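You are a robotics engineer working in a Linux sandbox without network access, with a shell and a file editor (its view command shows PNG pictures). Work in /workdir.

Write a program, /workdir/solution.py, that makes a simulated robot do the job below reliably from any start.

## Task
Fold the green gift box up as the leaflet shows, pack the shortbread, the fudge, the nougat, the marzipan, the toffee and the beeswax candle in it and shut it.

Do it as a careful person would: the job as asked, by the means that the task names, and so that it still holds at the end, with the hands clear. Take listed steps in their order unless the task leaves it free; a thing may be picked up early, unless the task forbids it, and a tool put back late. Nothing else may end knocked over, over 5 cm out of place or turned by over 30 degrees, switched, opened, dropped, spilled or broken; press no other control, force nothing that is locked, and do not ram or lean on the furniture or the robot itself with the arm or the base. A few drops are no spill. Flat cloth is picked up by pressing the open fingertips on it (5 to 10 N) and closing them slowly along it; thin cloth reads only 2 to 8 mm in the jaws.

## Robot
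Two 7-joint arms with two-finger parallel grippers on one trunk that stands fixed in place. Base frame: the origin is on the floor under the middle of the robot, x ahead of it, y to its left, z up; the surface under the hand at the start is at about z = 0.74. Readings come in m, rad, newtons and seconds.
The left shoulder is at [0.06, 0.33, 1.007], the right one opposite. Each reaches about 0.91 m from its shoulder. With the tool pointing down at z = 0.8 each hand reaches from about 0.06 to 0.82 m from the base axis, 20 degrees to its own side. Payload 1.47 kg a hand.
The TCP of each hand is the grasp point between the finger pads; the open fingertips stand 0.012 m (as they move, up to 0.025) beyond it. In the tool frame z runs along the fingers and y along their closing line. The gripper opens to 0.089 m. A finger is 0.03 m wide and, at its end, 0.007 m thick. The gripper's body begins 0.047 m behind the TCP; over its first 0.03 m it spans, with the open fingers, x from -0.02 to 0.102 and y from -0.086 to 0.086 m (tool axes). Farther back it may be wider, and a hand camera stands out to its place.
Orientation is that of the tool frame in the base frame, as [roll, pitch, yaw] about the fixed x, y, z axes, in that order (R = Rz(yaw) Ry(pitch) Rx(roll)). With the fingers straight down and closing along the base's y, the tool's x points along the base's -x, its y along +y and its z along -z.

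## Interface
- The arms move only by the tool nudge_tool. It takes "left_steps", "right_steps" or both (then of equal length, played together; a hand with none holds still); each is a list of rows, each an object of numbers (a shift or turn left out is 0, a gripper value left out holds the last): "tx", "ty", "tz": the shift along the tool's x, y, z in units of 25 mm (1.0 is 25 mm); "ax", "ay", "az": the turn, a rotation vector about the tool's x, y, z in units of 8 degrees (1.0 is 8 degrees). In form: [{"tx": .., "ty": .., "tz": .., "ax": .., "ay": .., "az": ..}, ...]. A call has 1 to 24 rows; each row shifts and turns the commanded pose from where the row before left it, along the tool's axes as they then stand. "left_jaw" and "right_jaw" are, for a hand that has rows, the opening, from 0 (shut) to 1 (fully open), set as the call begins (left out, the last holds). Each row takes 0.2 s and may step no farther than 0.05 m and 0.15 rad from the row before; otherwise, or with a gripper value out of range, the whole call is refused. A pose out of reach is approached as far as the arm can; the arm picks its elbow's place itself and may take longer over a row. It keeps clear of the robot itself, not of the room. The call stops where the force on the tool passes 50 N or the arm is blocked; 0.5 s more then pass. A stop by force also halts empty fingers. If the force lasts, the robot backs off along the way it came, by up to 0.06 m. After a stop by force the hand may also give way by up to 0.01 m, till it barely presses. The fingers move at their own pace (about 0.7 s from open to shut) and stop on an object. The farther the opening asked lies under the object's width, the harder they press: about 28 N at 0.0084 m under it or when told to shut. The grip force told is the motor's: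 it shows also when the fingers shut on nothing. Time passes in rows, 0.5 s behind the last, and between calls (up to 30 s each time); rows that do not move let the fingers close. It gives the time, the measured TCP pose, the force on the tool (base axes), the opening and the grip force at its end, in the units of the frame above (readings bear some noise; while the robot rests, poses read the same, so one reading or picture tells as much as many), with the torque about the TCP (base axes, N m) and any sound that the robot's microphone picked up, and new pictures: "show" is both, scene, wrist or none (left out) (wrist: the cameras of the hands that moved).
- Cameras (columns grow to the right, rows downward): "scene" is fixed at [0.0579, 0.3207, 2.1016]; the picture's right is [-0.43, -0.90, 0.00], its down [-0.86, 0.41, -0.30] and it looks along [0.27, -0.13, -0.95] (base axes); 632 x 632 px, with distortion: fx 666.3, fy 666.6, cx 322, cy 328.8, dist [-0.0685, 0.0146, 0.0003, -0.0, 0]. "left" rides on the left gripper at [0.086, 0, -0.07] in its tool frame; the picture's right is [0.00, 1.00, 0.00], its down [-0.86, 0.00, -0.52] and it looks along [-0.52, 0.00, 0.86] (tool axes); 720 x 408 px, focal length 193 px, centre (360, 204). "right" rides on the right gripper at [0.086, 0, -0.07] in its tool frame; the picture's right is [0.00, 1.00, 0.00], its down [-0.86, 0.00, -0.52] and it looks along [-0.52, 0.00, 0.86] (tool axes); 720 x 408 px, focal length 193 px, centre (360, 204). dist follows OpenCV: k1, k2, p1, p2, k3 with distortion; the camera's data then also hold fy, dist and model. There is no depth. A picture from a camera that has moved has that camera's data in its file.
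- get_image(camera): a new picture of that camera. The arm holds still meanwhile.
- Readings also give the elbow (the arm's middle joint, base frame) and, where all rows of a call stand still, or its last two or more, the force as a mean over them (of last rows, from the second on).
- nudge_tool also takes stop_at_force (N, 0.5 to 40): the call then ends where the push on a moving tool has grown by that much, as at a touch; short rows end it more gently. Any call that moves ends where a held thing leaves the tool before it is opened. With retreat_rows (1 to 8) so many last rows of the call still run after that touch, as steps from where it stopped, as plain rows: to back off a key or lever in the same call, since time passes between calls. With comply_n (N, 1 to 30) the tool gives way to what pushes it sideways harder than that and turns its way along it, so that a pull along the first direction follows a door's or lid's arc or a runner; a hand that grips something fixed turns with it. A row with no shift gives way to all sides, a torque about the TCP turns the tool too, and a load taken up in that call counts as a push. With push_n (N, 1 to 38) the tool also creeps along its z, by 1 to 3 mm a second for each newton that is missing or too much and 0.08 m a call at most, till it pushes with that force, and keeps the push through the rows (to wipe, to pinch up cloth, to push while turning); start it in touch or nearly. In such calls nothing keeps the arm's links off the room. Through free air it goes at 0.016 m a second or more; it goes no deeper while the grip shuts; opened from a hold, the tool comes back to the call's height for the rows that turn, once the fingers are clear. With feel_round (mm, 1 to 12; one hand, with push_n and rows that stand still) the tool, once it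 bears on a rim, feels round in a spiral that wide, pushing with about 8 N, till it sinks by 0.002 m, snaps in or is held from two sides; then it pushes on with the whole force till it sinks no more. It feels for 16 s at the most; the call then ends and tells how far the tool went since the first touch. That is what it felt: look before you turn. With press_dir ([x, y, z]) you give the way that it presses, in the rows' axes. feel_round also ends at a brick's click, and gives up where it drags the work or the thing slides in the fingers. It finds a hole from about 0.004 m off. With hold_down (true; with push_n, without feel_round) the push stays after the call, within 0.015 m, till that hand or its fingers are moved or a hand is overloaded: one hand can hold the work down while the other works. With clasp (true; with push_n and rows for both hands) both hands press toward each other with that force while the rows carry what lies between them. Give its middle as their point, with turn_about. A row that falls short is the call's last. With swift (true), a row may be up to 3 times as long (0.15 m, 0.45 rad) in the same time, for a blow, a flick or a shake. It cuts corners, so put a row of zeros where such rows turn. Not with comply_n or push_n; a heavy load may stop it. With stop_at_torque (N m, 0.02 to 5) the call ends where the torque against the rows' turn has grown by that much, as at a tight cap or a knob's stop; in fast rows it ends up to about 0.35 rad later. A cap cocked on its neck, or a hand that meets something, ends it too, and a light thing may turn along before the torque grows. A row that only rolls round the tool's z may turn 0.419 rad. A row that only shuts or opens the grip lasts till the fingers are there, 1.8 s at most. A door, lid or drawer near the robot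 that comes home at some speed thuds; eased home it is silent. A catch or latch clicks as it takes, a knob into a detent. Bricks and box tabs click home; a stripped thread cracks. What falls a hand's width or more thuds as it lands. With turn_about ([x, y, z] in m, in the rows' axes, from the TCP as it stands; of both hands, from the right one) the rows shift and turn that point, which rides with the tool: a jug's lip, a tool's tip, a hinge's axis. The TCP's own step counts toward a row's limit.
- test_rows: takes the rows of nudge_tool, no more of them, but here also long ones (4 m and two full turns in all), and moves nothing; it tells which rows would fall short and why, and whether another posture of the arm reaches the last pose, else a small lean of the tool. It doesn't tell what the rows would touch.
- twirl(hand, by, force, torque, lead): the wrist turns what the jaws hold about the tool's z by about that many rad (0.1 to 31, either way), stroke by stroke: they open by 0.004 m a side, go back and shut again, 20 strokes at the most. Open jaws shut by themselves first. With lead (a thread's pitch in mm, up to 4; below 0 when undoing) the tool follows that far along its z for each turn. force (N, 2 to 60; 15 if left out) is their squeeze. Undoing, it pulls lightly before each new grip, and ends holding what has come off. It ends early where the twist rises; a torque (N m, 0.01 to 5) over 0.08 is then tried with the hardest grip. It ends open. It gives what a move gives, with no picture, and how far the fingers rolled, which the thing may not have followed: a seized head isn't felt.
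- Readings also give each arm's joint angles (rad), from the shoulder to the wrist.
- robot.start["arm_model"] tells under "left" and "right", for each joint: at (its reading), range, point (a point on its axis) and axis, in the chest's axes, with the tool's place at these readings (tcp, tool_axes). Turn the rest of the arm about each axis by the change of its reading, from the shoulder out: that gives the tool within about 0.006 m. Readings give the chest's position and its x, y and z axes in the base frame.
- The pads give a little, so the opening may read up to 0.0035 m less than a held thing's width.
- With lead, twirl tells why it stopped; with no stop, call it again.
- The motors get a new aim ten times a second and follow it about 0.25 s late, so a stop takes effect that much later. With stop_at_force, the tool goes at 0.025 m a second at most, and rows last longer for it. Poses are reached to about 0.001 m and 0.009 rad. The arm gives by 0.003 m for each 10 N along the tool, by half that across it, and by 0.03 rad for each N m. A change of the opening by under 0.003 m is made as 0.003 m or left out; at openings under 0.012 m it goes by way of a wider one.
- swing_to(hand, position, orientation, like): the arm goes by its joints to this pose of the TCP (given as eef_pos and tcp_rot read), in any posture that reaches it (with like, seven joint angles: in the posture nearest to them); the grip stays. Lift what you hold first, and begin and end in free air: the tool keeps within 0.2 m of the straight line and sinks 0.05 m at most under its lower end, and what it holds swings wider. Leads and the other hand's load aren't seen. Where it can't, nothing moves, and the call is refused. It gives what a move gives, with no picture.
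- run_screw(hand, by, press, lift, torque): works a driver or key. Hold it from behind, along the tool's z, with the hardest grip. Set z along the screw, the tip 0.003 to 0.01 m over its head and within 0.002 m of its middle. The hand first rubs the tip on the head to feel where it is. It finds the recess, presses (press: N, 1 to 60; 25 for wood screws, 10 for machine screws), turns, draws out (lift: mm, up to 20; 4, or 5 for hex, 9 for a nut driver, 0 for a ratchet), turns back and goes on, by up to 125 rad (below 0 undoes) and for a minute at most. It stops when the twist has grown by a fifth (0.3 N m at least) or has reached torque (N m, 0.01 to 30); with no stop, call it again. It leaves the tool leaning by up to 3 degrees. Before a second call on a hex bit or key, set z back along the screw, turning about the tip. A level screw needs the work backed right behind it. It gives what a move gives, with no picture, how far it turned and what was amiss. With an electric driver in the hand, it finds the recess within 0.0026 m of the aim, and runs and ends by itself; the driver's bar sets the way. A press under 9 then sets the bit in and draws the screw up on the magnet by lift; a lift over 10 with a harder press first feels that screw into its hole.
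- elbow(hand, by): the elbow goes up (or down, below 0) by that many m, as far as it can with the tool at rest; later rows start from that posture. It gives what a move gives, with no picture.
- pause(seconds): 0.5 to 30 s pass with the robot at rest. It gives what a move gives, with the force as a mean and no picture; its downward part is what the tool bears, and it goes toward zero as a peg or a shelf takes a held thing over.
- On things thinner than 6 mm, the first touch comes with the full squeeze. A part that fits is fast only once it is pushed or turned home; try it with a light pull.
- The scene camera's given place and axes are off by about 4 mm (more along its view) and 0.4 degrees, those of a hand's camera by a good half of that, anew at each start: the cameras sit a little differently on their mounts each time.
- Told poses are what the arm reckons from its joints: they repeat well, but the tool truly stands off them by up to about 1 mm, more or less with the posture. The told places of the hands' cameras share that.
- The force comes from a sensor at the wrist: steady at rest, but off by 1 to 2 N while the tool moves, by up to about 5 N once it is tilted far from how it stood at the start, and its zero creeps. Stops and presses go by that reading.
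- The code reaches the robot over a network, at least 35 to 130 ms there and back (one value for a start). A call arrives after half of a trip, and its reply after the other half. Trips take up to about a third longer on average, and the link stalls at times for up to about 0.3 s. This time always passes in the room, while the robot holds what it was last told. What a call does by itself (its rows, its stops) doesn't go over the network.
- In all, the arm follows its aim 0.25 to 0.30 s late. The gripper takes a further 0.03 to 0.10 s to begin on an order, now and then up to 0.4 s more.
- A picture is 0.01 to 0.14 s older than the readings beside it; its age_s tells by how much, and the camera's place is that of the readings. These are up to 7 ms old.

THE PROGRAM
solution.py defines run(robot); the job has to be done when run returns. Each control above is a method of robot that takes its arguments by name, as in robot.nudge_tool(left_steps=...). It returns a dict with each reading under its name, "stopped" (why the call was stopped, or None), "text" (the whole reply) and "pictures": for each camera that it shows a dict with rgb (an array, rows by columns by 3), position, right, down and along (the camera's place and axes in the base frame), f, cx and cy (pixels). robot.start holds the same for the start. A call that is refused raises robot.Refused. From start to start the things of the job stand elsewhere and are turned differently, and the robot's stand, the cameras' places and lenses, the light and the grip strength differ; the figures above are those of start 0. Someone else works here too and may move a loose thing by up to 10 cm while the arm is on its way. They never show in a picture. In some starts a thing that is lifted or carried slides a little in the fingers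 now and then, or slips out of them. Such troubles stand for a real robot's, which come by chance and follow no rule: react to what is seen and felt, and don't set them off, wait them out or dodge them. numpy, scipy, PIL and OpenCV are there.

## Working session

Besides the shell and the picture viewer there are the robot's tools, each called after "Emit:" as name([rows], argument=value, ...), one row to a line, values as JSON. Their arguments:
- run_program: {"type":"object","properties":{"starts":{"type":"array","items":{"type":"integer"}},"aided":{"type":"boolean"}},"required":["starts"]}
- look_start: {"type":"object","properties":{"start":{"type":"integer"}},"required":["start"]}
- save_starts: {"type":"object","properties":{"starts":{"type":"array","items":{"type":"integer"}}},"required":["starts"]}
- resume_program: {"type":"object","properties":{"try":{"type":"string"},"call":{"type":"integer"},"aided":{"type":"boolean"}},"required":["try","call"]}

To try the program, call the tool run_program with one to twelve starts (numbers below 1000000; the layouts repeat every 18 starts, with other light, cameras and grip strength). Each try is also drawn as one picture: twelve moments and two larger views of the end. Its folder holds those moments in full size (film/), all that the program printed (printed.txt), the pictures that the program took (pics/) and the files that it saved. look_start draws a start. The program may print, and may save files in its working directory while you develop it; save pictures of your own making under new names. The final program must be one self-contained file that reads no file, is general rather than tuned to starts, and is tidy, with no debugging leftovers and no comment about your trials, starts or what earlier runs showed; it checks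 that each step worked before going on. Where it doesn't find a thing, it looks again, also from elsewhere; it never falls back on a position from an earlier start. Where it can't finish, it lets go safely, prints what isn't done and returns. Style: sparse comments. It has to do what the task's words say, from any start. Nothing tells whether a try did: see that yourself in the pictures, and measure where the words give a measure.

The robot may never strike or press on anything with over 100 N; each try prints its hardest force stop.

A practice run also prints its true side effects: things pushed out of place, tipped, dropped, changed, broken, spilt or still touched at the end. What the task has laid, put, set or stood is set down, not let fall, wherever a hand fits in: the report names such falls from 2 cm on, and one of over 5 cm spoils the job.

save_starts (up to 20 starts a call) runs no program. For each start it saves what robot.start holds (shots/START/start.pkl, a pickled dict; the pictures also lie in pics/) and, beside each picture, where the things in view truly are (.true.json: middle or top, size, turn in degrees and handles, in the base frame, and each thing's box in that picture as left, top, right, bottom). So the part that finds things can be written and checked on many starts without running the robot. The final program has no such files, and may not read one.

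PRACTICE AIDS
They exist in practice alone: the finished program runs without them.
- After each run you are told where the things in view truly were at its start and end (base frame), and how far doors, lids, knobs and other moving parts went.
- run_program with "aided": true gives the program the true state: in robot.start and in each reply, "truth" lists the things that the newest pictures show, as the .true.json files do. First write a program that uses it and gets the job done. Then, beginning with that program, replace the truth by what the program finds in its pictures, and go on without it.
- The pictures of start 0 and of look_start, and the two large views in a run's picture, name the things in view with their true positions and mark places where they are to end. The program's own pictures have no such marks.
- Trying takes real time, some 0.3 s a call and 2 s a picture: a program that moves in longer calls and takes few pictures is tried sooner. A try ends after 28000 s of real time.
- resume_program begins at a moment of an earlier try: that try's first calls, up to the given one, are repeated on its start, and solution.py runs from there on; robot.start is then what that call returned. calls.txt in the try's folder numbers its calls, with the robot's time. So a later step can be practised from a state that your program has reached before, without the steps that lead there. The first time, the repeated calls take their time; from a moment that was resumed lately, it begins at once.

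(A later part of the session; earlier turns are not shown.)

```bash
cd /workdir; ls; ls dev; ls runs | tail -8; cat b.sh; wc -l dev/kin3.py dev/rig3.py dev/fold3.py dev/dbg3.py dev/e15.py dev/e17.py
```

```text
b.sh
dev
pics
runs
shots
solution.py
start0
dbg3.py
e1.py
e10.py
e11.py
e12.py
e13.py
e14.py
e15.py
e16.py
e17.py
e18.py
e2.py
e3.py
e4.py
e5.py
e6.py
e7.py
e8.py
e9.py
fake.py
fitc.py
fold3.py
kin.py
kin3.py
lib0.py
lib1.py
lib2.py
mont.py
ov.py
rig3.py
t1.py
t2.py
t3.py
t4.py
vis.py
023_start3
023_start5
024_start3
024_start5
025_start3
026_start3
027_start3
028_start3
cd /workdir; cat dev/kin3.py dev/rig3.py dev/fold3.py dev/dbg3.py "$@" > solution.py
  150 dev/kin3.py
  227 dev/rig3.py
  261 dev/fold3.py
   61 dev/dbg3.py
   32 dev/e15.py
   41 dev/e17.py
  772 total
```

```bash
cd /workdir; cat dev/kin3.py dev/rig3.py
```

```text
import numpy as np
import cv2
from scipy.spatial.transform import Rotation as Rot

L, R = 'left', 'right'
OTHER = {L: R, R: L}
D = np.radians
WMAX = 0.0888
GIVE = np.array([0.62, 0.84, 1.3, 1.25, 1.5, 2.3, 0.8]) * 1e-3


def V(*a):
    return np.array(a, float)


def unit(v):
    return v / np.linalg.norm(v)


def rotvec(v):
    return cv2.Rodrigues(np.asarray(v, float))[0]


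def logrot(M):
    return Rot.from_matrix(M).as_rotvec()


def rot(axis, deg):
    return rotvec(unit(np.asarray(axis, float)) * D(deg))


def az(deg):
    return V(np.cos(D(deg)), np.sin(D(deg)), 0)


UP = V(0, 0, 1)


def ori(cam, lean=0, to=0):
    """Fingers down, the camera towards azimuth cam, the wrist leaning towards azimuth to."""
    return rot(az(to + 90), lean) @ rot(UP, cam - 180) @ np.diag([-1., 1, -1])


def split(M):
    """An orientation as the lean's rotation vector and the camera's azimuth."""
    axis = np.cross(UP, -M[:, 2])
    lean = axis / (np.linalg.norm(axis) + 1e-12) * np.arccos(np.clip(-M[2, 2], -1, 1))
    x = rotvec(-lean) @ M[:, 0]
    return lean, np.degrees(np.arctan2(x[1], x[0]))


def tip_ext(w):
    return 0.055 * np.cos(np.arcsin((w / 2 - 0.009) / 0.055)) - 0.0299


TIP = V(0, 0, tip_ext(0))


def segment_gaps(a, b):
    """Gaps between two sets of capsules (start, end, radius)."""
    p, d1, q, d2 = a[0][:, None], (a[1] - a[0])[:, None], b[0][None], (b[1] - b[0])[None]
    r = p - q
    A, E, B = (d1 * d1).sum(-1) + 1e-12, (d2 * d2).sum(-1) + 1e-12, (d1 * d2).sum(-1)
    C, F = (d1 * r).sum(-1), (d2 * r).sum(-1)
    s = np.clip((B * F - C * E) / (A * E - B * B + 1e-15), 0, 1)
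    t = np.clip((B * s + F) / E, 0, 1)
    s = np.clip((B * t - C) / A, 0, 1)
    return np.linalg.norm(r + s[..., None] * d1 - t[..., None] * d2, axis=-1) - a[2][:, None] - b[2][None]


class Arm:
    def __init__(self, start, hand):
        m = start['arm_model'][hand]
        C, o = np.array(start['chest axes']).T, np.array(start['chest position'])
        self.side = 1 if hand == R else -1
        self.q0, self.lim = np.array(m['at']), np.array(m['range'])
        self.pt = np.array(m['point']) @ C.T + o
        self.ax = np.array([unit(C @ a) for a in m['axis']])
        self.K = np.array([np.cross(np.eye(3), a) for a in self.ax])
        self.KK = self.K @ self.K
        self.p0 = C @ np.array(m['tcp']) + o
        self.R0 = Rot.from_matrix(C @ np.array(m['tool_axes']).T).as_matrix()

    def fk(self, q):
        d = (q - self.q0)[:, None, None]
        turn = np.eye(3) + np.sin(d) * self.K + (1 - np.cos(d)) * self.KK
        M, t, P, A = np.eye(3), np.zeros(3), np.empty((7, 3)), np.empty((7, 3))
        for i in range(7):
            P[i], A[i] = M @ self.pt[i] + t, M @ self.ax[i]
            M = M @ turn[i]
            t = P[i] - M @ self.pt[i]
        return M @ self.p0 + t, M @ self.R0, P, A

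    def ik(self, pose, q, swivel=None, rounds=30):
        q = np.array(q, float)
        for _ in range(rounds):
            p, M, P, A = self.fk(q)
            e = np.concatenate([pose[0] - p, 0.3 * cv2.Rodrigues(pose[1] @ M.T)[0][:, 0]])
            J = np.vstack([np.cross(A, p - P).T, 0.3 * A.T])
            if swivel is not None:
                J, e = np.vstack([J, 0.3 * np.eye(7)[2]]), np.append(e, 0.3 * (swivel - q[2]))
            if e @ e < 1e-8:
                return q
            d = J.T @ np.linalg.solve(J @ J.T + 1e-4 * np.eye(len(e)), e)
            q += d * min(1, 0.4 / np.abs(d).max())
        return None

    def slack(self, q):
        """Least angle left to a joint limit or to the stretched elbow."""
        return min((q - self.lim[:, 0]).min(), (self.lim[:, 1] - q).min(), q[3] - 0.62)

    def solve(self, pose, q=None):
        """Joint angles for a pose: with the elbow up, or else as reached from q."""
        d = pose[0] - 0.2 * pose[1][:, 2] - self.pt[1]
        if q is None:
            bearing = np.arctan2(d[1], d[0])
            q = self.ik(pose, [self.side * bearing, 0.3, 0, 1.8, 0, 1.0, self.side * (bearing - D(split(pose[1])[1]))], 0)
        else:
            q = self.ik(pose, q + self.side * np.eye(7)[6] * D(split(self.fk(q)[1])[1] - split(pose[1])[1]))
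        if q is not None:
            q[6] = (q[6] + np.pi) % (2 * np.pi) - np.pi
        return q

    def give(self, q, force, torque):
        p, M, P, A = self.fk(q)
        J, z = np.vstack([np.cross(A, p - P).T, A.T]), M[:, 2]
        d = J @ (GIVE * (J.T @ np.r_[force, torque]))
        return d[:3] + 0.00017 * force + 0.00011 * z * (z @ force), d[3:] + 0.029 * torque

    def capsules(self, q, w):
        p, M, P, A = self.fk(q)
        sh, el, wr, fl, z = P[1], P[3], P[5], P[6], M[:, 2]
        up, fore, s2, s4, s6 = (self.side * A[i] for i in (2, 4, 1, 3, 5))
        C = [(sh - 0.25 * UP, sh, 0.06), (sh, sh + 0.075 * s2, 0.057),
             (sh + 0.07 * s2, sh + 0.07 * s2 + 0.13 * up, 0.055), (sh + 0.14 * up, el, 0.06),
             (el - 0.07 * s4, el + 0.01 * s4, 0.055), (el - 0.07 * s4, wr - 0.24 * fore - 0.05 * s4, 0.052),
             (wr - 0.3 * fore, wr - 0.15 * fore, 0.048), (wr - 0.15 * fore, wr - 0.08 * fore - 0.05 * s6, 0.04),
             (wr - 0.08 * fore - 0.05 * s6, wr - 0.055 * s6, 0.037), (wr - 0.055 * s6, wr + 0.005 * s6, 0.045),
             (wr, fl - 0.097 * z, 0.046), (fl - 0.105 * z, fl - 0.01 * z, 0.043)]
        e = tip_ext(w)
        T = [((0.035, 0, -0.125), (0.09, 0, -0.075), 0.011), ((0.09, 0, -0.072), (0.09, 0, -0.072), 0.021),
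             ((-0.033, 0, -0.115), (-0.033, 0, -0.09), 0.024)]
        for s in (-1, 1):
            knuckle = (0, s * (0.042 + 0.37 * w), -0.047 - 0.1 * w)
            T += [((0, s * 0.018, -0.125), (0, s * 0.028, -0.077), 0.034), ((0, s * 0.035, -0.075), knuckle, 0.013),
                  (knuckle, (0, s * (w / 2 + 0.008), e - 0.045), 0.013)]
            T += [((x, s * (w / 2 + 0.005), e - 0.045), (x, s * (w / 2 + 0.003), e - 0.006), 0.006) for x in (-0.009, 0.009)]
        a, b, r = (np.array(x) for x in zip(*C))
        ta, tb, tr = (np.array(x) for x in zip(*T))
        return np.vstack([a, p + ta @ M.T]), np.vstack([b, p + tb @ M.T]), np.r_[r, tr]


TABLE = 0.74
CARD = 0.003


class Failed(Exception):
    pass


def lowest(M, w=0):
    """The fingertip corner (tool frame) that lies lowest with the tool turned by M."""
    return V(-0.015 * np.clip(M[2, 0] * 20, -1, 1), -(w / 2 + 0.007) * np.clip(M[2, 1] * 20, -1, 1), tip_ext(w))


def raised(pose, dz):
    return pose[0] + dz * UP, pose[1]


class Hands:
    def __init__(self, robot):
        self.robot, self.last = robot, robot.start
        model = robot.start if 'arm_model' in robot.start else START  # DEV
        self.arm = {h: Arm(model, h) for h in (L, R)}
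        self.cmd = {h: self.pose(h) for h in (L, R)}
        self.jaw = {h: self.width(h) for h in (L, R)}
        self.zero = {h: np.zeros(6) for h in (L, R)}
        self.fence = []

    def pose(self, h):
        return np.array(self.last[h + '_eef_pos']), Rot.from_euler('xyz', self.last[h + '_tcp_rot']).as_matrix()

    def joints(self, h):
        return np.array(self.last[h + '_joint angles'])

    def width(self, h):
        return self.last[h + '_gripper_width']

    def wrench(self, h):
        return np.r_[self.last[h + '_ft_force'], self.last[h + '_torque']] - self.zero[h]

    def tare(self, h):
        self.zero[h] = self.zero[h] + self.wrench(h)

    def call(self, control, **args):
        self.last = getattr(self.robot, control)(**args)
        trace(self, control, args)  # DEV
        return self.last

    def wait(self, seconds):
        self.call('pause', seconds=seconds)

    def sync(self, h):
        """Work the commanded pose out from the measured one and the load."""
        p, M = self.pose(h)
        w = self.wrench(h)
        d, r = self.arm[h].give(self.joints(h), w[:3], w[3:])
        self.cmd[h] = p - d, rotvec(-r) @ M

    def loaded(self, h, pose, force, point):
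        """The command that holds the tool at pose while force acts on that point of it."""
        q = self.arm[h].ik(pose, self.joints(h))
        d, r = self.arm[h].give(self.joints(h) if q is None else q, force, np.cross(pose[1] @ point, force))
        return pose[0] - d, rotvec(-r) @ pose[1]

    def move(self, paths, step=0.04, jaw=None, show=None, **mode):
        """Lead the hands through lists of poses. Returns why the move was stopped, or None."""
        seq = {h: [self.cmd[h]] for h in paths}
        for i in range(max(map(len, paths.values()))):
            legs = {h: (seq[h][-1], P[min(i, len(P) - 1)]) for h, P in paths.items()}
            turns = {h: logrot(a[1].T @ b[1]) for h, (a, b) in legs.items()}
            n = int(np.ceil(max(max(np.linalg.norm(b[0] - a[0]) / step, np.linalg.norm(turns[h]) / 0.148, 1e-3)
                                for h, (a, b) in legs.items()) - 1e-6))
            for h, (a, b) in legs.items():
                seq[h] += [(a[0] + (b[0] - a[0]) * k / n, a[1] @ rotvec(turns[h] * k / n)) for k in range(1, n + 1)]
        total = len(seq[h]) - 1
        for h, S in seq.items():
            Q, _ = self.follow(h, S, self.joints(h))
            if Q and self.gap(h, Q, (jaw or {}).get(h, self.jaw[h]), self.state()) < min(0.002, self.gap(h, Q[:1], self.jaw[h], self.state()) - 0.002):
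                raise Failed('the arms would meet')
        for first in range(0, total, 24):
            end, args = min(total, first + 24), dict(mode)
            for h, S in seq.items():
                rows = [np.r_[a[1].T @ (b[0] - a[0]) / 0.025, logrot(a[1].T @ b[1]) / D(8)]
                        for a, b in zip(S[first:end], S[first + 1:end + 1])]
                args[h + '_steps'] = [dict(zip(('tx', 'ty', 'tz', 'ax', 'ay', 'az'), map(float, r))) for r in rows]
                if jaw and h in jaw:
                    self.jaw[h] = jaw[h]
                    args[h + '_jaw'] = float(np.clip(jaw[h] / WMAX, 0, 1))
                self.cmd[h] = S[end]
            if show and end == total:
                args['show'] = show
            stopped = self.call('nudge_tool', **args)['stopped']
            stopped = stopped or ('out of reach' if 'out of reach' in self.last['text'] else None)
            if stopped or 'push_n' in mode:
                for h in seq:
                    self.sync(h)
            if stopped:
                return stopped

    def grip(self, h, w, rows=3):
        self.move({h: [self.cmd[h]] * rows}, jaw={h: w})

    def shifted(self, h, d):
        return self.cmd[h][0] + d, self.cmd[h][1]

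    def swing(self, h, pose):
        q = self.arm[h].solve(pose)
        self.call('swing_to', hand=h, position=pose[0].tolist(), like=q.tolist(),
                  orientation=Rot.from_matrix(pose[1]).as_euler('xyz').tolist())
        self.cmd[h] = pose

    def state(self):
        return {h: (self.joints(h), self.cmd[h], self.jaw[h]) for h in (L, R)}

    def follow(self, h, poses, q):
        """The joint angles along a list of poses, and how safely the arm gets through them (1: well)."""
        arm, Q = self.arm[h], []
        for pose in poses:
            q = arm.ik(pose, q)
            if q is None:
                return None, -9
            Q.append(q)
        return Q, min(min(arm.slack(q) / 0.12, (abs(q[5]) - 0.05) / 0.2) for q in Q)

    def body(self, h, Q, w):
        return tuple(np.concatenate(x) for x in zip(*(self.arm[h].capsules(q, w) for q in Q)))

    def gap(self, h, Q, w, state):
        q, _, wide = state[OTHER[h]]
        return segment_gaps(self.body(h, Q, w), self.body(OTHER[h], [q], wide)).min()

    def room(self, body):
        """How far the arm stays in front of the stands at the back of the table."""
        P, r = np.vstack(body[:2]), np.tile(body[2], 2)
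        high = P[:, 2] - TABLE
        gap = 1.0
        for edge, normal, lo, hi in self.fence:
            along = (P - edge) @ np.cross(UP, normal)
            before = (0.36 * high - (P - edge) @ normal) * 0.94
            beside = np.maximum(np.maximum(lo - along, along - hi), high - 0.27)
            gap = min(gap, (np.maximum(before, beside) - r).min())
        return gap

    def rate(self, h, poses, w, state, beat=0):
        """How safe a path is (1: well clear of everything), and the state after it."""
        Q, score = self.follow(h, poses, state[h][0])
        if score <= beat:
            return score, None
        score = min(score, 1, self.gap(h, Q, w, state) / 0.022, self.room(self.body(h, Q, w)) / 0.004)
        return score, {**state, h: (Q[-1], poses[-1], w)}

    def legs(self, start, goal, floor):
        """The straight ways between two poses, turning either way round, with the fingertips above floor."""
        (la, ca), (lb, cb) = split(start[1]), split(goal[1])
        a, b = (np.maximum(p + M @ TIP, V(-9, -9, TABLE + floor)) for p, M in (start, goal))
        short = (cb - ca + 180) % 360 - 180
        for turn in (short, short - np.copysign(360, short)):
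            n = int(np.ceil(max(np.linalg.norm(b - a) / 0.04, np.hypot(D(turn), np.linalg.norm(lb - la)) / 0.142, 1)))
            turns = [(t, rotvec(la + t * (lb - la)) @ ori(ca + t * turn)) for t in np.linspace(0, 1, n + 1)]
            yield [(a + t * (b - a) - M @ TIP, M) for t, M in turns]

    def park(self, h):
        return V(0.36, 0.53 if h == L else -0.25, 0.93), ori(70 if h == L else -40)

    def route(self, h, goal, w, floor, state):
        """The best free way to a pose: its score, its poses and the state after it."""
        start = state[h][1]
        mid = (start[0] + goal[0]) / 2
        away = V(-0.04, 0.08 if h == L else -0.08, 0.03)
        vias = [(mid + d, M) for d in (away, 2 * away, V(0.06, away[1], 0.06)) for M in (goal[1], start[1])]
        best = 0, None, None
        for via in [None] + vias + [self.park(h)]:
            if via is None:
                ways = self.legs(start, goal, floor)
            else:
                ways = (a + b for a in self.legs(start, via, floor) for b in self.legs(via, goal, floor))
            for way in ways:
                score, after = self.rate(h, way + [goal], w, state, best[0])
                if score > best[0]:
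                    best = score, way + [goal], after
                if best[0] >= 0.7:
                    return best
        return best

    def plan(self, goals, floor, lifting=None):
        """Free ways for a list of (hand, pose, jaw), in either order; a hand may first make way."""
        first = goals[0][0]
        aside = lambda h: [(h, self.park(h), self.jaw[h])]
        orders = [goals, goals[::-1], aside(OTHER[first]) + goals] if len(goals) > 1 else [goals]
        if len(goals) == 1 and self.wrench(OTHER[first])[2] < 10:
            orders.append(aside(OTHER[first]) + goals)
        best, now = (0, None, None), self.state()
        if lifting:
            h = lifting[0]
            pose = raised(self.pose(h), 0.06)
            now[h] = self.arm[h].ik(pose, now[h][0]), pose, 0
        for order in orders:
            state, total, moves = now, 1, []
            for h, goal, w in order:
                score, way, state = self.route(h, goal, w, floor, state)
                total = min(total, score)
                moves.append((h, way, w))
                if total <= best[0]:
                    break
            if total > best[0]:
                best = total, moves, state
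            if best[0] >= 0.7:
                break
        return best

    def travel(self, moves, show=None):
        for h, way, w in moves:
            if self.move({h: way}, step=0.045, jaw={h: w}, show=show):
                raise Failed(f'the {h} hand was stopped on its way')
            (p, M), goal = self.pose(h), way[-1]
            if np.linalg.norm(p - goal[0]) > 0.002 or np.linalg.norm(logrot(M @ goal[1].T)) > 0.015:
                note('resync', np.round((p - goal[0]) * 1000, 1), np.round(logrot(M @ goal[1].T), 3))  # DEV
                self.cmd[h] = p, M
                self.move({h: [goal]}, show=show)
            self.tare(h)

    def reach(self, h, goal, w, floor=0.085, show=None):
        _, moves, _ = self.plan([(h, goal, w)], floor)
        if not moves:
            raise Failed(f'no free way for the {h} hand')
        self.travel(moves, show)
```

```bash
cd /workdir; cat dev/fold3.py dev/dbg3.py
```

```text
HALF_U, HALF_V = 0.0965, 0.0768
MOST = 135


def radial(out, deg):
    return az(out) * np.cos(D(deg)) + UP * np.sin(D(deg))


class Job:
    def __init__(self, robot):
        self.g = Hands(robot)
        self.centre, self.axes = None, None
        self.held = None

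    def P(self, p, M, point=TIP):
        """The TCP pose that puts a point of the tool at p; p and M are in the box's frame."""
        M = self.axes @ M
        return self.centre + self.axes @ np.asarray(p, float) - M @ point, M

    def at(self, h, point=TIP):
        p, M = self.g.pose(h)
        return self.axes.T @ (p + M @ point - self.centre)

    def force(self, h):
        return self.axes.T @ self.g.wrench(h)[:3]

    def fence_off(self):
        u, corner = self.axes[:, 0], max((self.centre + self.axes @ V(0.1455, v, 0) for v in (-0.13, 0.25)), key=lambda p: p[0])
        self.g.fence = [(self.centre + 0.155 * u, u, -0.15, 0.33), (corner + V(0.02, 0, 0), V(1, 0, 0), -1, 1)]

    def stance(self, spot, M):
        pose = self.P(V(*spot, CARD), M, lowest(M))
        return [raised(pose, 0.06), pose]

    def stances(self, h, spots):
        to = 90 if h == L else 270
        turns = [ori(to + cam, lean, to + off) for lean in (25, 33) for cam, off in
                 ((0, 0), (0, -35), (0, 35), (60, -35), (-60, 35), (60, 0), (-60, 0), (90, -70), (-90, 70))]
        return [(spot, M) for M in turns for spot in spots]

    def glance(self, h, poses, w):
        """A quick rating of some poses by themselves, and the room that the arm takes up in them."""
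        g = self.g
        q = g.arm[h].solve(poses[0], g.joints(h))
        Q, score = (None, -9) if q is None else g.follow(h, poses, q)
        if score <= 0:
            return score, None
        body = g.body(h, Q, w)
        return min(score, g.room(body) / 0.004, 1), body

    def arrange(self, ways, spots, floor=0.085):
        """Choose among ways (hand, jaw, key poses, detail, cost), go there and hold the box down with the other hand."""
        g, stances, pairs = self.g, {}, []
        for h in {OTHER[way[0]] for way in ways}:
            options = [(s, 0.15 + 0.002 * i) for i, s in enumerate(self.stances(h, spots[h]))]
            if self.held and self.held[0] == h and self.held[1] in spots[h]:
                options.append((self.held[1:], 0))
            stances[h] = [(s, cost) + self.glance(h, self.stance(*s)[1:], 0) for s, cost in options]
        for way in ways:
            score, body = self.glance(way[0], way[2], way[1])
            for s, cost, steady, other in stances[OTHER[way[0]]]:
                if min(score, steady) > 0:
                    pairs.append((min(score, steady, segment_gaps(body, other).min() / 0.025) - cost - way[4], cost, way, s))
        best = -9, None
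        for hope, cost, way, s in sorted(pairs, key=lambda x: -x[0])[:25]:
            if hope < best[0] + 0.1:
                break
            h, w, keys = way[:3]
            stance = self.stance(*s)
            goals = [(h, keys[0], w)] if cost == 0 else [(OTHER[h], stance[0], 0), (h, keys[0], w)]
            score, moves, state = g.plan(goals, floor, self.held if cost else None)
            for hand, poses, jaw in [(OTHER[h], stance, 0)] * (cost > 0) + [(h, keys, w)]:
                if score > 0:
                    more, state = g.rate(hand, poses, jaw, state)
                    score = min(score, more)
            if score > 0.15 and score - cost - way[4] > best[0]:
                best = score - cost - way[4], way, s, cost, moves, score
        if best[1] is None:
            raise Failed('the arms cannot reach this fold')
        _, way, (spot, M), cost, moves, score = best
        note(f'arrange {way[0]} score {score:.2f} cost {way[4]:.2f} {cost:.2f} moves {len(moves)} hold {spot} {np.round(split(M)[1])} {np.round(np.degrees(split(M)[0]))}')  # DEV
        if cost:
            self.let_go()
        g.travel(moves)
        if cost:
            self.hold(OTHER[way[0]], spot, M)
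        return way[0], way[3]

    def hold(self, h, spot, M, force=33):
        g, pose = self.g, self.stance(spot, M)[1]
        g.move({h: [raised(pose, 0.006)]})
        g.tare(h)
        g.move({h: [pose, g.loaded(h, pose, force * UP, lowest(M))]}, step=0.005)
        self.rep(h, 'hold', lowest(M))  # DEV
        for _ in range(3):
            lack = force - g.wrench(h)[2]
            if abs(lack) < 3:
                self.held = h, spot, M
                return
            g.move({h: [g.loaded(h, g.cmd[h], lack * UP, lowest(M))]}, step=0.005)
            self.rep(h, 'hold', lowest(M))  # DEV
        raise Failed('the box cannot be held down')

    def let_go(self):
        if self.held:
            h, self.held = self.held[0], None
            pose = self.g.pose(h)
            self.g.move({h: [pose, raised(pose, 0.004), raised(pose, 0.06)]})

    def flap_turn(self, out, cam, skew, tilt):
        return rot(az(out), skew) @ ori(cam, tilt, out)

    def pad(self, M, out, w):
        return V(lowest(M)[0], np.sign(M[:, 1] @ az(out)) * w / 2, tip_ext(w))

    def lift_edge(self, h, hinge, out, length, M, force, w=0.055):
        """Bear on a flap's cut edge with one pad and take it up along its arc. Returns where its crease was felt."""
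        g, o, rest = self.g, az(out), 0
        inward = lambda a: (M.T @ -radial(out, a)).tolist()
        for attempt in range(4):
            tip = self.pad(M, out, w)
            pad = tip - V(0, 0, length * np.sin(D(rest)))
            p = hinge + o * (length * np.cos(D(rest)) + 0.004)
            g.move({h: [self.P(hinge + o * (length + 0.004) + 0.005 * UP, M, tip)]})
            g.tare(h)
            p[2] = -0.0006
            g.move({h: [self.P(p, M, tip), self.P(p - 0.007 * o, M, tip)]}, step=0.003)
            self.rep(h, 'in', pad)  # DEV
            g.move({h: [g.shifted(h, 0.0003 * k * UP) for k in range(1, 4)]}, push_n=force + 1, press_dir=inward(rest))
            self.rep(h, 'in', pad)  # DEV
            if not rest:
                hinge = hinge + o * (o @ (self.at(h, pad) - hinge) - length + 0.002)
            for a1, rows in ((42, 5), (72, 3)):
                d = self.at(h, pad) - hinge
                a0 = np.degrees(np.arctan2(d[2], o @ d))
                load = lambda a: self.axes @ (radial(out, a) * force - radial(out, a + 90) * 4 * np.clip((a - rest) / 15, 0, 1))
                arc = [g.loaded(h, self.P(hinge + length * radial(out, a), M, pad), load(a), pad)[0] for a in np.linspace(a0, a1, rows + 1)]
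                g.move({h: [g.shifted(h, x - arc[0]) for x in arc[1:]]}, push_n=force, press_dir=inward((a0 + a1) / 2 - 5))
                self.rep(h, f'a{a1}', pad)  # DEV
                if self.force(h) @ radial(out, a1) < 0.2 * force:
                    break
                a0 = a1
            p = self.at(h, tip)
            clear = V(*p[:2], length + 0.012)
            g.move({h: [self.P(p, M, tip), self.P(clear + 0.01 * o, M, tip), self.P(hinge + o * (length + 0.004) + clear[2] * UP, M, tip)]}, step=0.015, show=SHOW)
            self.rep(h, 'off', pad)  # DEV
            if a0 == 72:
                return hinge
            rest = max(rest, 3, 0.6 * (a0 - 8))
        raise Failed('a flap does not come up')

    def over_pose(self, hinge, out, cam, skew, a, r):
        M = self.flap_turn(out, cam, skew, np.interp(a, (40, 120, 140, 170), (3, 25, 25, 8)))
        back = V(lowest(M)[0], -np.sign(M[:, 1] @ az(out)) * 0.007, TIP[2])
        return self.P(hinge + 0.0015 * UP + r * radial(out, a) + 0.0015 * radial(out, a - 90), M, back)

    def flap(self, hands, hinge, out, length, spots, most, dwell, r):
        """Fold a flat flap up and well over, so that it stays about upright."""
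        ways = []
        for skew in (0, 12, -12, 24, -24):
            for h in hands:
                for cam in (out + 90, out - 90):
                    M = self.flap_turn(out, cam, skew, 5)
                    pad, edge = self.pad(M, out, 0.055), hinge + az(out) * (length + 0.004)
                    keys = [self.P(edge + 0.06 * UP, M, pad), self.P(edge, M, pad), self.P(hinge + length * radial(out, 80), M, pad),
                            self.over_pose(hinge, out, cam, skew, 90, r), self.over_pose(hinge, out, cam, skew, most, r)]
                    ways.append((h, 0.055, keys, (cam, skew), abs(skew) / 60 + 0.02 * (az(cam)[1] > 0) * (h == R) + 0.02 * (az(cam)[1] < 0) * (h == L)))
        h, (cam, skew) = self.arrange(ways, spots)
        g = self.g
        hinge = self.lift_edge(h, hinge, out, length, self.flap_turn(out, cam, skew, 5), 15)
        M, p = self.flap_turn(out, cam, skew, 3), hinge + az(out) * (length + 0.008)
        g.move({h: [self.P(p + (length + 0.011) * UP, M)] * 2 + [self.P(p + 0.012 * UP, M, V(lowest(M)[0], 0, TIP[2]))]}, jaw={h: 0}, step=0.02)
        g.move({h: [self.over_pose(hinge, out, cam, skew, a, r) for a in np.linspace(30, most, 8)]}, step=0.012, show=SHOW)
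        self.rep(h, 'over')  # DEV
        if dwell > 1:
            self.squash(h, hinge, out, cam, skew)
        g.wait(dwell)
        back = [self.over_pose(hinge, out, cam, skew, a, r) for a in np.linspace(most - 20, 62, 5)]
        g.move({h: back + [raised(back[-1], 0.045)]}, step=0.015, show=SHOW)
        self.rep(h, 'rel')  # DEV
        return h, cam

    def squash(self, h, hinge, out, cam, skew):
        g, M = self.g, self.flap_turn(out, cam, skew, 14)
        at = lambda a, r, n: self.P(hinge + 0.0015 * UP + r * radial(out, a) + n * radial(out, a - 90), M, lowest(M))
        g.move({h: [at(135, 0.032, 0.003), at(150, 0.038, 0.0015), at(160, 0.04, 0.0015), at(169, 0.04, 0.0015)]}, step=0.005, show=SHOW)
        self.rep(h, 'squash', lowest(M))  # DEV

    def side(self, s):
        h = L if s > 0 else R
        spots = {L: [(0.045, 0.02), (0.0, 0.05)], R: [(-0.035, -0.02), (0.0, -0.05)]}
        return self.flap([h], V(s * HALF_U, s * 0.005, 0), 90 - 90 * s, 0.049, spots, MOST, 2, 0.033)

    def drag(self, h, p, M, shift):
        """Pinch an upright wall at p and slide the box over the table."""
        g, w = self.g, 0.04
        self.let_go()
        g.reach(h, self.P(p + 0.04 * UP, M), w)
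        g.move({h: [self.P(p, M)]}, step=0.02)
        g.grip(h, 0)
        self.rep(h, 'pinch')  # DEV
        g.move({h: [self.P(p + shift, M)]}, step=0.012)
        g.grip(h, w)
        self.centre = self.centre + self.axes @ shift
        g.move({h: [self.P(p + 0.04 * UP, M)]}, show=SHOW)

    def ear_pose(self, su, sv, M, a):
        e = V(-su * np.sin(D(a)), sv * np.cos(D(a)), 0)
        n = V(-su * np.cos(D(a)), -sv * np.sin(D(a)), 0)
        stand = 0.0015 + 0.015 * abs(M[:, 0] @ n) + 0.007 * abs(M[:, 1] @ n) + max(0, -0.022 * M[:, 2] @ n)
        slant = np.interp(a, (-58, -35), (0.004, 0))
        z = np.interp(a, (40, 100), (0.007, 0.019)) + (M @ (TIP - lowest(M)))[2]
        return self.P(V(su * HALF_U, sv * 0.0733, z) + 0.04 * e - (stand + slant) * n, M)

    def ear(self, su, sv):
        """Sweep an ear round; low down, so that the side does not give way instead."""
        ways, out = [], 90 - 90 * su
        for h in (L, R):
            own = 90 if h == L else 270
            for to in (out + su * sv * t for t in (0, 35, 70, -30)):
                for cam, lean in [(own + t, 10) for t in (0, 45, -45, 90, -90)] + [(to + t, 20) for t in (180, 0, 150, 210)]:
                    M = ori(cam, lean, to)
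                    keys = [self.ear_pose(su, sv, M, a) for a in (-58, 0, 60, 163)]
                    cost = lean / 200 + 0.05 * (1 - az(cam) @ az(own)) + 0.1 * (1 - az(to) @ az(out + su * sv * 15))
                    ways.append((h, 0, [raised(keys[0], 0.06)] + keys, M, cost))
        spots = {L: [(0.0, 0.05), (0.045, 0.02), (0.04, 0.15)], R: [(0.0, -0.05), (-0.035, -0.02), (0.0, -0.1)]}
        h, M = self.arrange(ways, spots)
        note('ear', su, sv, np.round(split(M)[1]), np.round(np.degrees(split(M)[0])))  # DEV
        self.g.move({h: [self.ear_pose(su, sv, M, -58)]}, step=0.025)
        self.g.move({h: [self.ear_pose(su, sv, M, a) for a in np.linspace(-58, 20, 5)]}, step=0.018, show=SHOW)  # DEV
        self.rep(h, 'ear20')  # DEV
        self.g.move({h: [self.ear_pose(su, sv, M, a) for a in np.linspace(20, 163, 8)]}, step=0.018, show=SHOW)
        self.rep(h, 'ear')  # DEV
        back = [self.ear_pose(su, sv, M, a) for a in (140, 115, 90, 72)]
        self.g.move({h: back + [raised(back[-1], 0.06)]}, step=0.02, show=SHOW)
        self.rep(h, 'rel')  # DEV

    def front(self):
        g, spots = self.g, {L: [(0.0, 0.05)]}
        self.flap([R], V(0, -0.128, 0), 270, 0.05, spots, 140, 0.5, 0.033)
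        top = lambda a: V(0, -HALF_V, 0.0015) + 0.0515 * radial(270, a)
        ways = []
        for skew in (0, -10, -20):
            for cam in (0, 180):
                turn = lambda tilt: self.flap_turn(270, cam, skew, tilt)
                keys = [self.P(top(0) + d * radial(270, 75), turn(15)) for d in (0.07, 0.025)] + [self.P(V(0, -0.06, 0.03), turn(0))]
                ways.append((R, 0.045, keys, (cam, skew), abs(skew) / 60))
        _, (cam, skew) = self.arrange(ways, spots)
        turn = lambda tilt: self.flap_turn(270, cam, skew, tilt)
        g.move({R: [self.P(top(0) + 0.025 * radial(270, 75), turn(15))]}, step=0.02)
        g.grip(R, 0)
        self.rep(R, 'pinch')  # DEV
        for A in ((10, 25, 40), (55, 70), (80, 91)):
            g.move({R: [self.P(top(a) + 0.025 * radial(270, 75 + a / 6), turn(15 - a / 6)) for a in A]}, step=0.008, show=SHOW)
            self.rep(R, f'raise {A[-1]}')  # DEV
        g.wait(2)
        g.move({R: [g.cmd[R], self.P(V(0, -0.095, 0.08), turn(0)), self.P(V(0, -0.105, 0.115), turn(0))]}, jaw={R: 0.05}, step=0.012, show=SHOW)
        self.rep(R, 'released')  # DEV
        self.front_turn = turn


import pickle, time
np.set_printoptions(precision=3, suppress=True, linewidth=200)
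START = {'arm_model': {'left': {'at': [1.31353, -0.47002, -0.92607, 2.16508, -0.3845, 1.29189, -2.58256], 'range': [[-3.05433, 3.05433], [-2.02458, 2.05949], [-3.05433, 3.05433], [-0.05236, 3.15905], [-3.05433, 3.05433], [-1.65806, 3.10669], [-3.05433, 3.05433]], 'point': [[0.06, 0.33, 0.0], [0.06, 0.33, 0.0], [0.0262, 0.4583, 0.2612], [0.074, 0.4418, 0.2755], [0.3862, 0.283, 0.2509], [0.3862, 0.283, 0.2509], [0.4509, 0.2428, 0.154]], 'axis': [[0.0, 0.0, -1.0], [0.9671, 0.2544, 0.0], [0.1152, -0.438, -0.8915], [0.3998, 0.8421, -0.362], [-0.818, 0.506, 0.2736], [0.5258, 0.8506, -0.0014], [-0.0008, 0.0021, 1.0]], 'slides': [False, False, False, False, False, False, False], 'tcp': [0.451, 0.2425, 0.0042], 'tool_axes': [[-1.0, -0.0054, -0.0008], [-0.0054, 1.0, -0.0022], [0.0008, -0.0021, -1.0]]}, 'right': {'at': [2.09317, -0.77493, -1.48126, 1.78634, -0.77615, 1.47917, -2.40489], 'range': [[-3.05433, 3.05433], [-2.02458, 2.05949], [-3.05433, 3.05433], [-0.05236, 3.15905], [-3.05433, 3.05433], [-1.65806, 3.10669], [-3.05433, 3.05433]], 'point': [[0.06, -0.33, 0.0], [0.06, -0.33, 0.0], [0.1623, -0.5077, 0.2093], [0.2059, -0.4787, 0.2126], [0.4987, -0.2862, 0.2364], [0.4987, -0.2862, 0.2364], [0.555, -0.2352, 0.1394]], 'axis': [[0.0, 0.0, 1.0], [-0.8667, -0.4989, 0.0], [0.3491, -0.6064, 0.7144], [-0.4325, 0.5721, 0.6969], [0.7374, 0.6692, -0.0916], [-0.6721, 0.7405, -0.001], [0.0006, -0.0008, -1.0]], 'slides': [False, False, False, False, False, False, False], 'tcp': [0.5551, -0.2354, -0.0104], 'tool_axes': [[-1.0, -0.0003, -0.0006], [-0.0003, 1.0, -0.0008], [0.0006, -0.0008, -1.0]]}}, 'chest axes': [[1.0, 0.0, 0.0], [0.0, 1.0, 0.0], [0.0, 0.0, 1.0]], 'chest position': [-0.0001, -0.0001, 1.0068]}
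SHOW = 'wrist'
_f = open('log.txt', 'w')
TRUTH = {}


def note(*a):
    _f.write(' '.join(str(x) for x in a) + '\n'); _f.flush()


CALLS = [0]
HIST = []


def trace(g, control, args):
    o = g.last; CALLS[0] += 1
    for t in o.get('truth', []) or []: TRUTH[t['name']] = t
    for l in o['text'].split('\n'):
        if l.strip() and not l.startswith(('clock', 'left_', 'right_', 'chest', 'stopped in', 'left joints', 'right joints')) and 'stops so far' not in l: note('   |', l[:220])
    if o['stopped']: note('   stopped:', o['stopped'][:150])
    HIST.append((control, {k: v for k, v in args.items() if 'steps' not in k}, [h for h in (L, R) if h + '_steps' in args], {k: v for k, v in o.items() if k not in ('pictures', 'text')})); pickle.dump(HIST, open('hist.pkl', 'wb'))
    c = [g.arm[h].capsules(g.joints(h), g.width(h)) for h in (L, R)]
    gap = segment_gaps(*c).min()
    if gap < 0.015: note(f'   GAP {gap:.3f}')


def angles(o):
    return ' '.join(f"{''.join(w[0] for w in t['name'][15:].split()) if t['name'][15:] not in ('lid','tuck') else t['name'][15:]}={t['now']:.0f}" for t in o.get('truth', []) or [] if t['name'].startswith('green gift box ') and 'now' in t and abs(t['now']) > 0.5)


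def _rep(s, h, tag='', point=TIP):
    g = s.g
    note(f"#{CALLS[0]} {tag} t={g.last['clock']} {h[0]} p={np.round(s.at(h, point) * 1000, 1)} F={np.round(s.force(h), 1)} ", angles(g.last))


def _true(s, fresh=True):
    if getattr(s.g.robot, 'dry', False) is True and s.centre is not None: return
    for t in s.g.last.get('truth', []) or []: TRUTH[t['name']] = t
    b = TRUTH['green gift box']
    c = V(*b['centre'][:2], TABLE)
    if s.centre is not None: note('box moved', np.round(s.axes.T @ (c - s.centre) * 1000, 1), b['yaw'], b['tilt'], b['centre'])
    s.centre, s.axes = c, rot(UP, b['yaw'])


Job.rep = _rep
Job.true = _true


def resumed(robot, held=None):
    j = Job(robot); g = j.g
    for c in ('scene', L, R):
        for t in robot.get_image(camera=c).get('truth', []): TRUTH[t['name']] = t
    j.true()
    for h in (L, R): g.sync(h)
    if held:
        h = held[0]; j.held = h, held[1], j.axes.T @ g.cmd[h][1]; g.jaw[h] = 0
    return j
```

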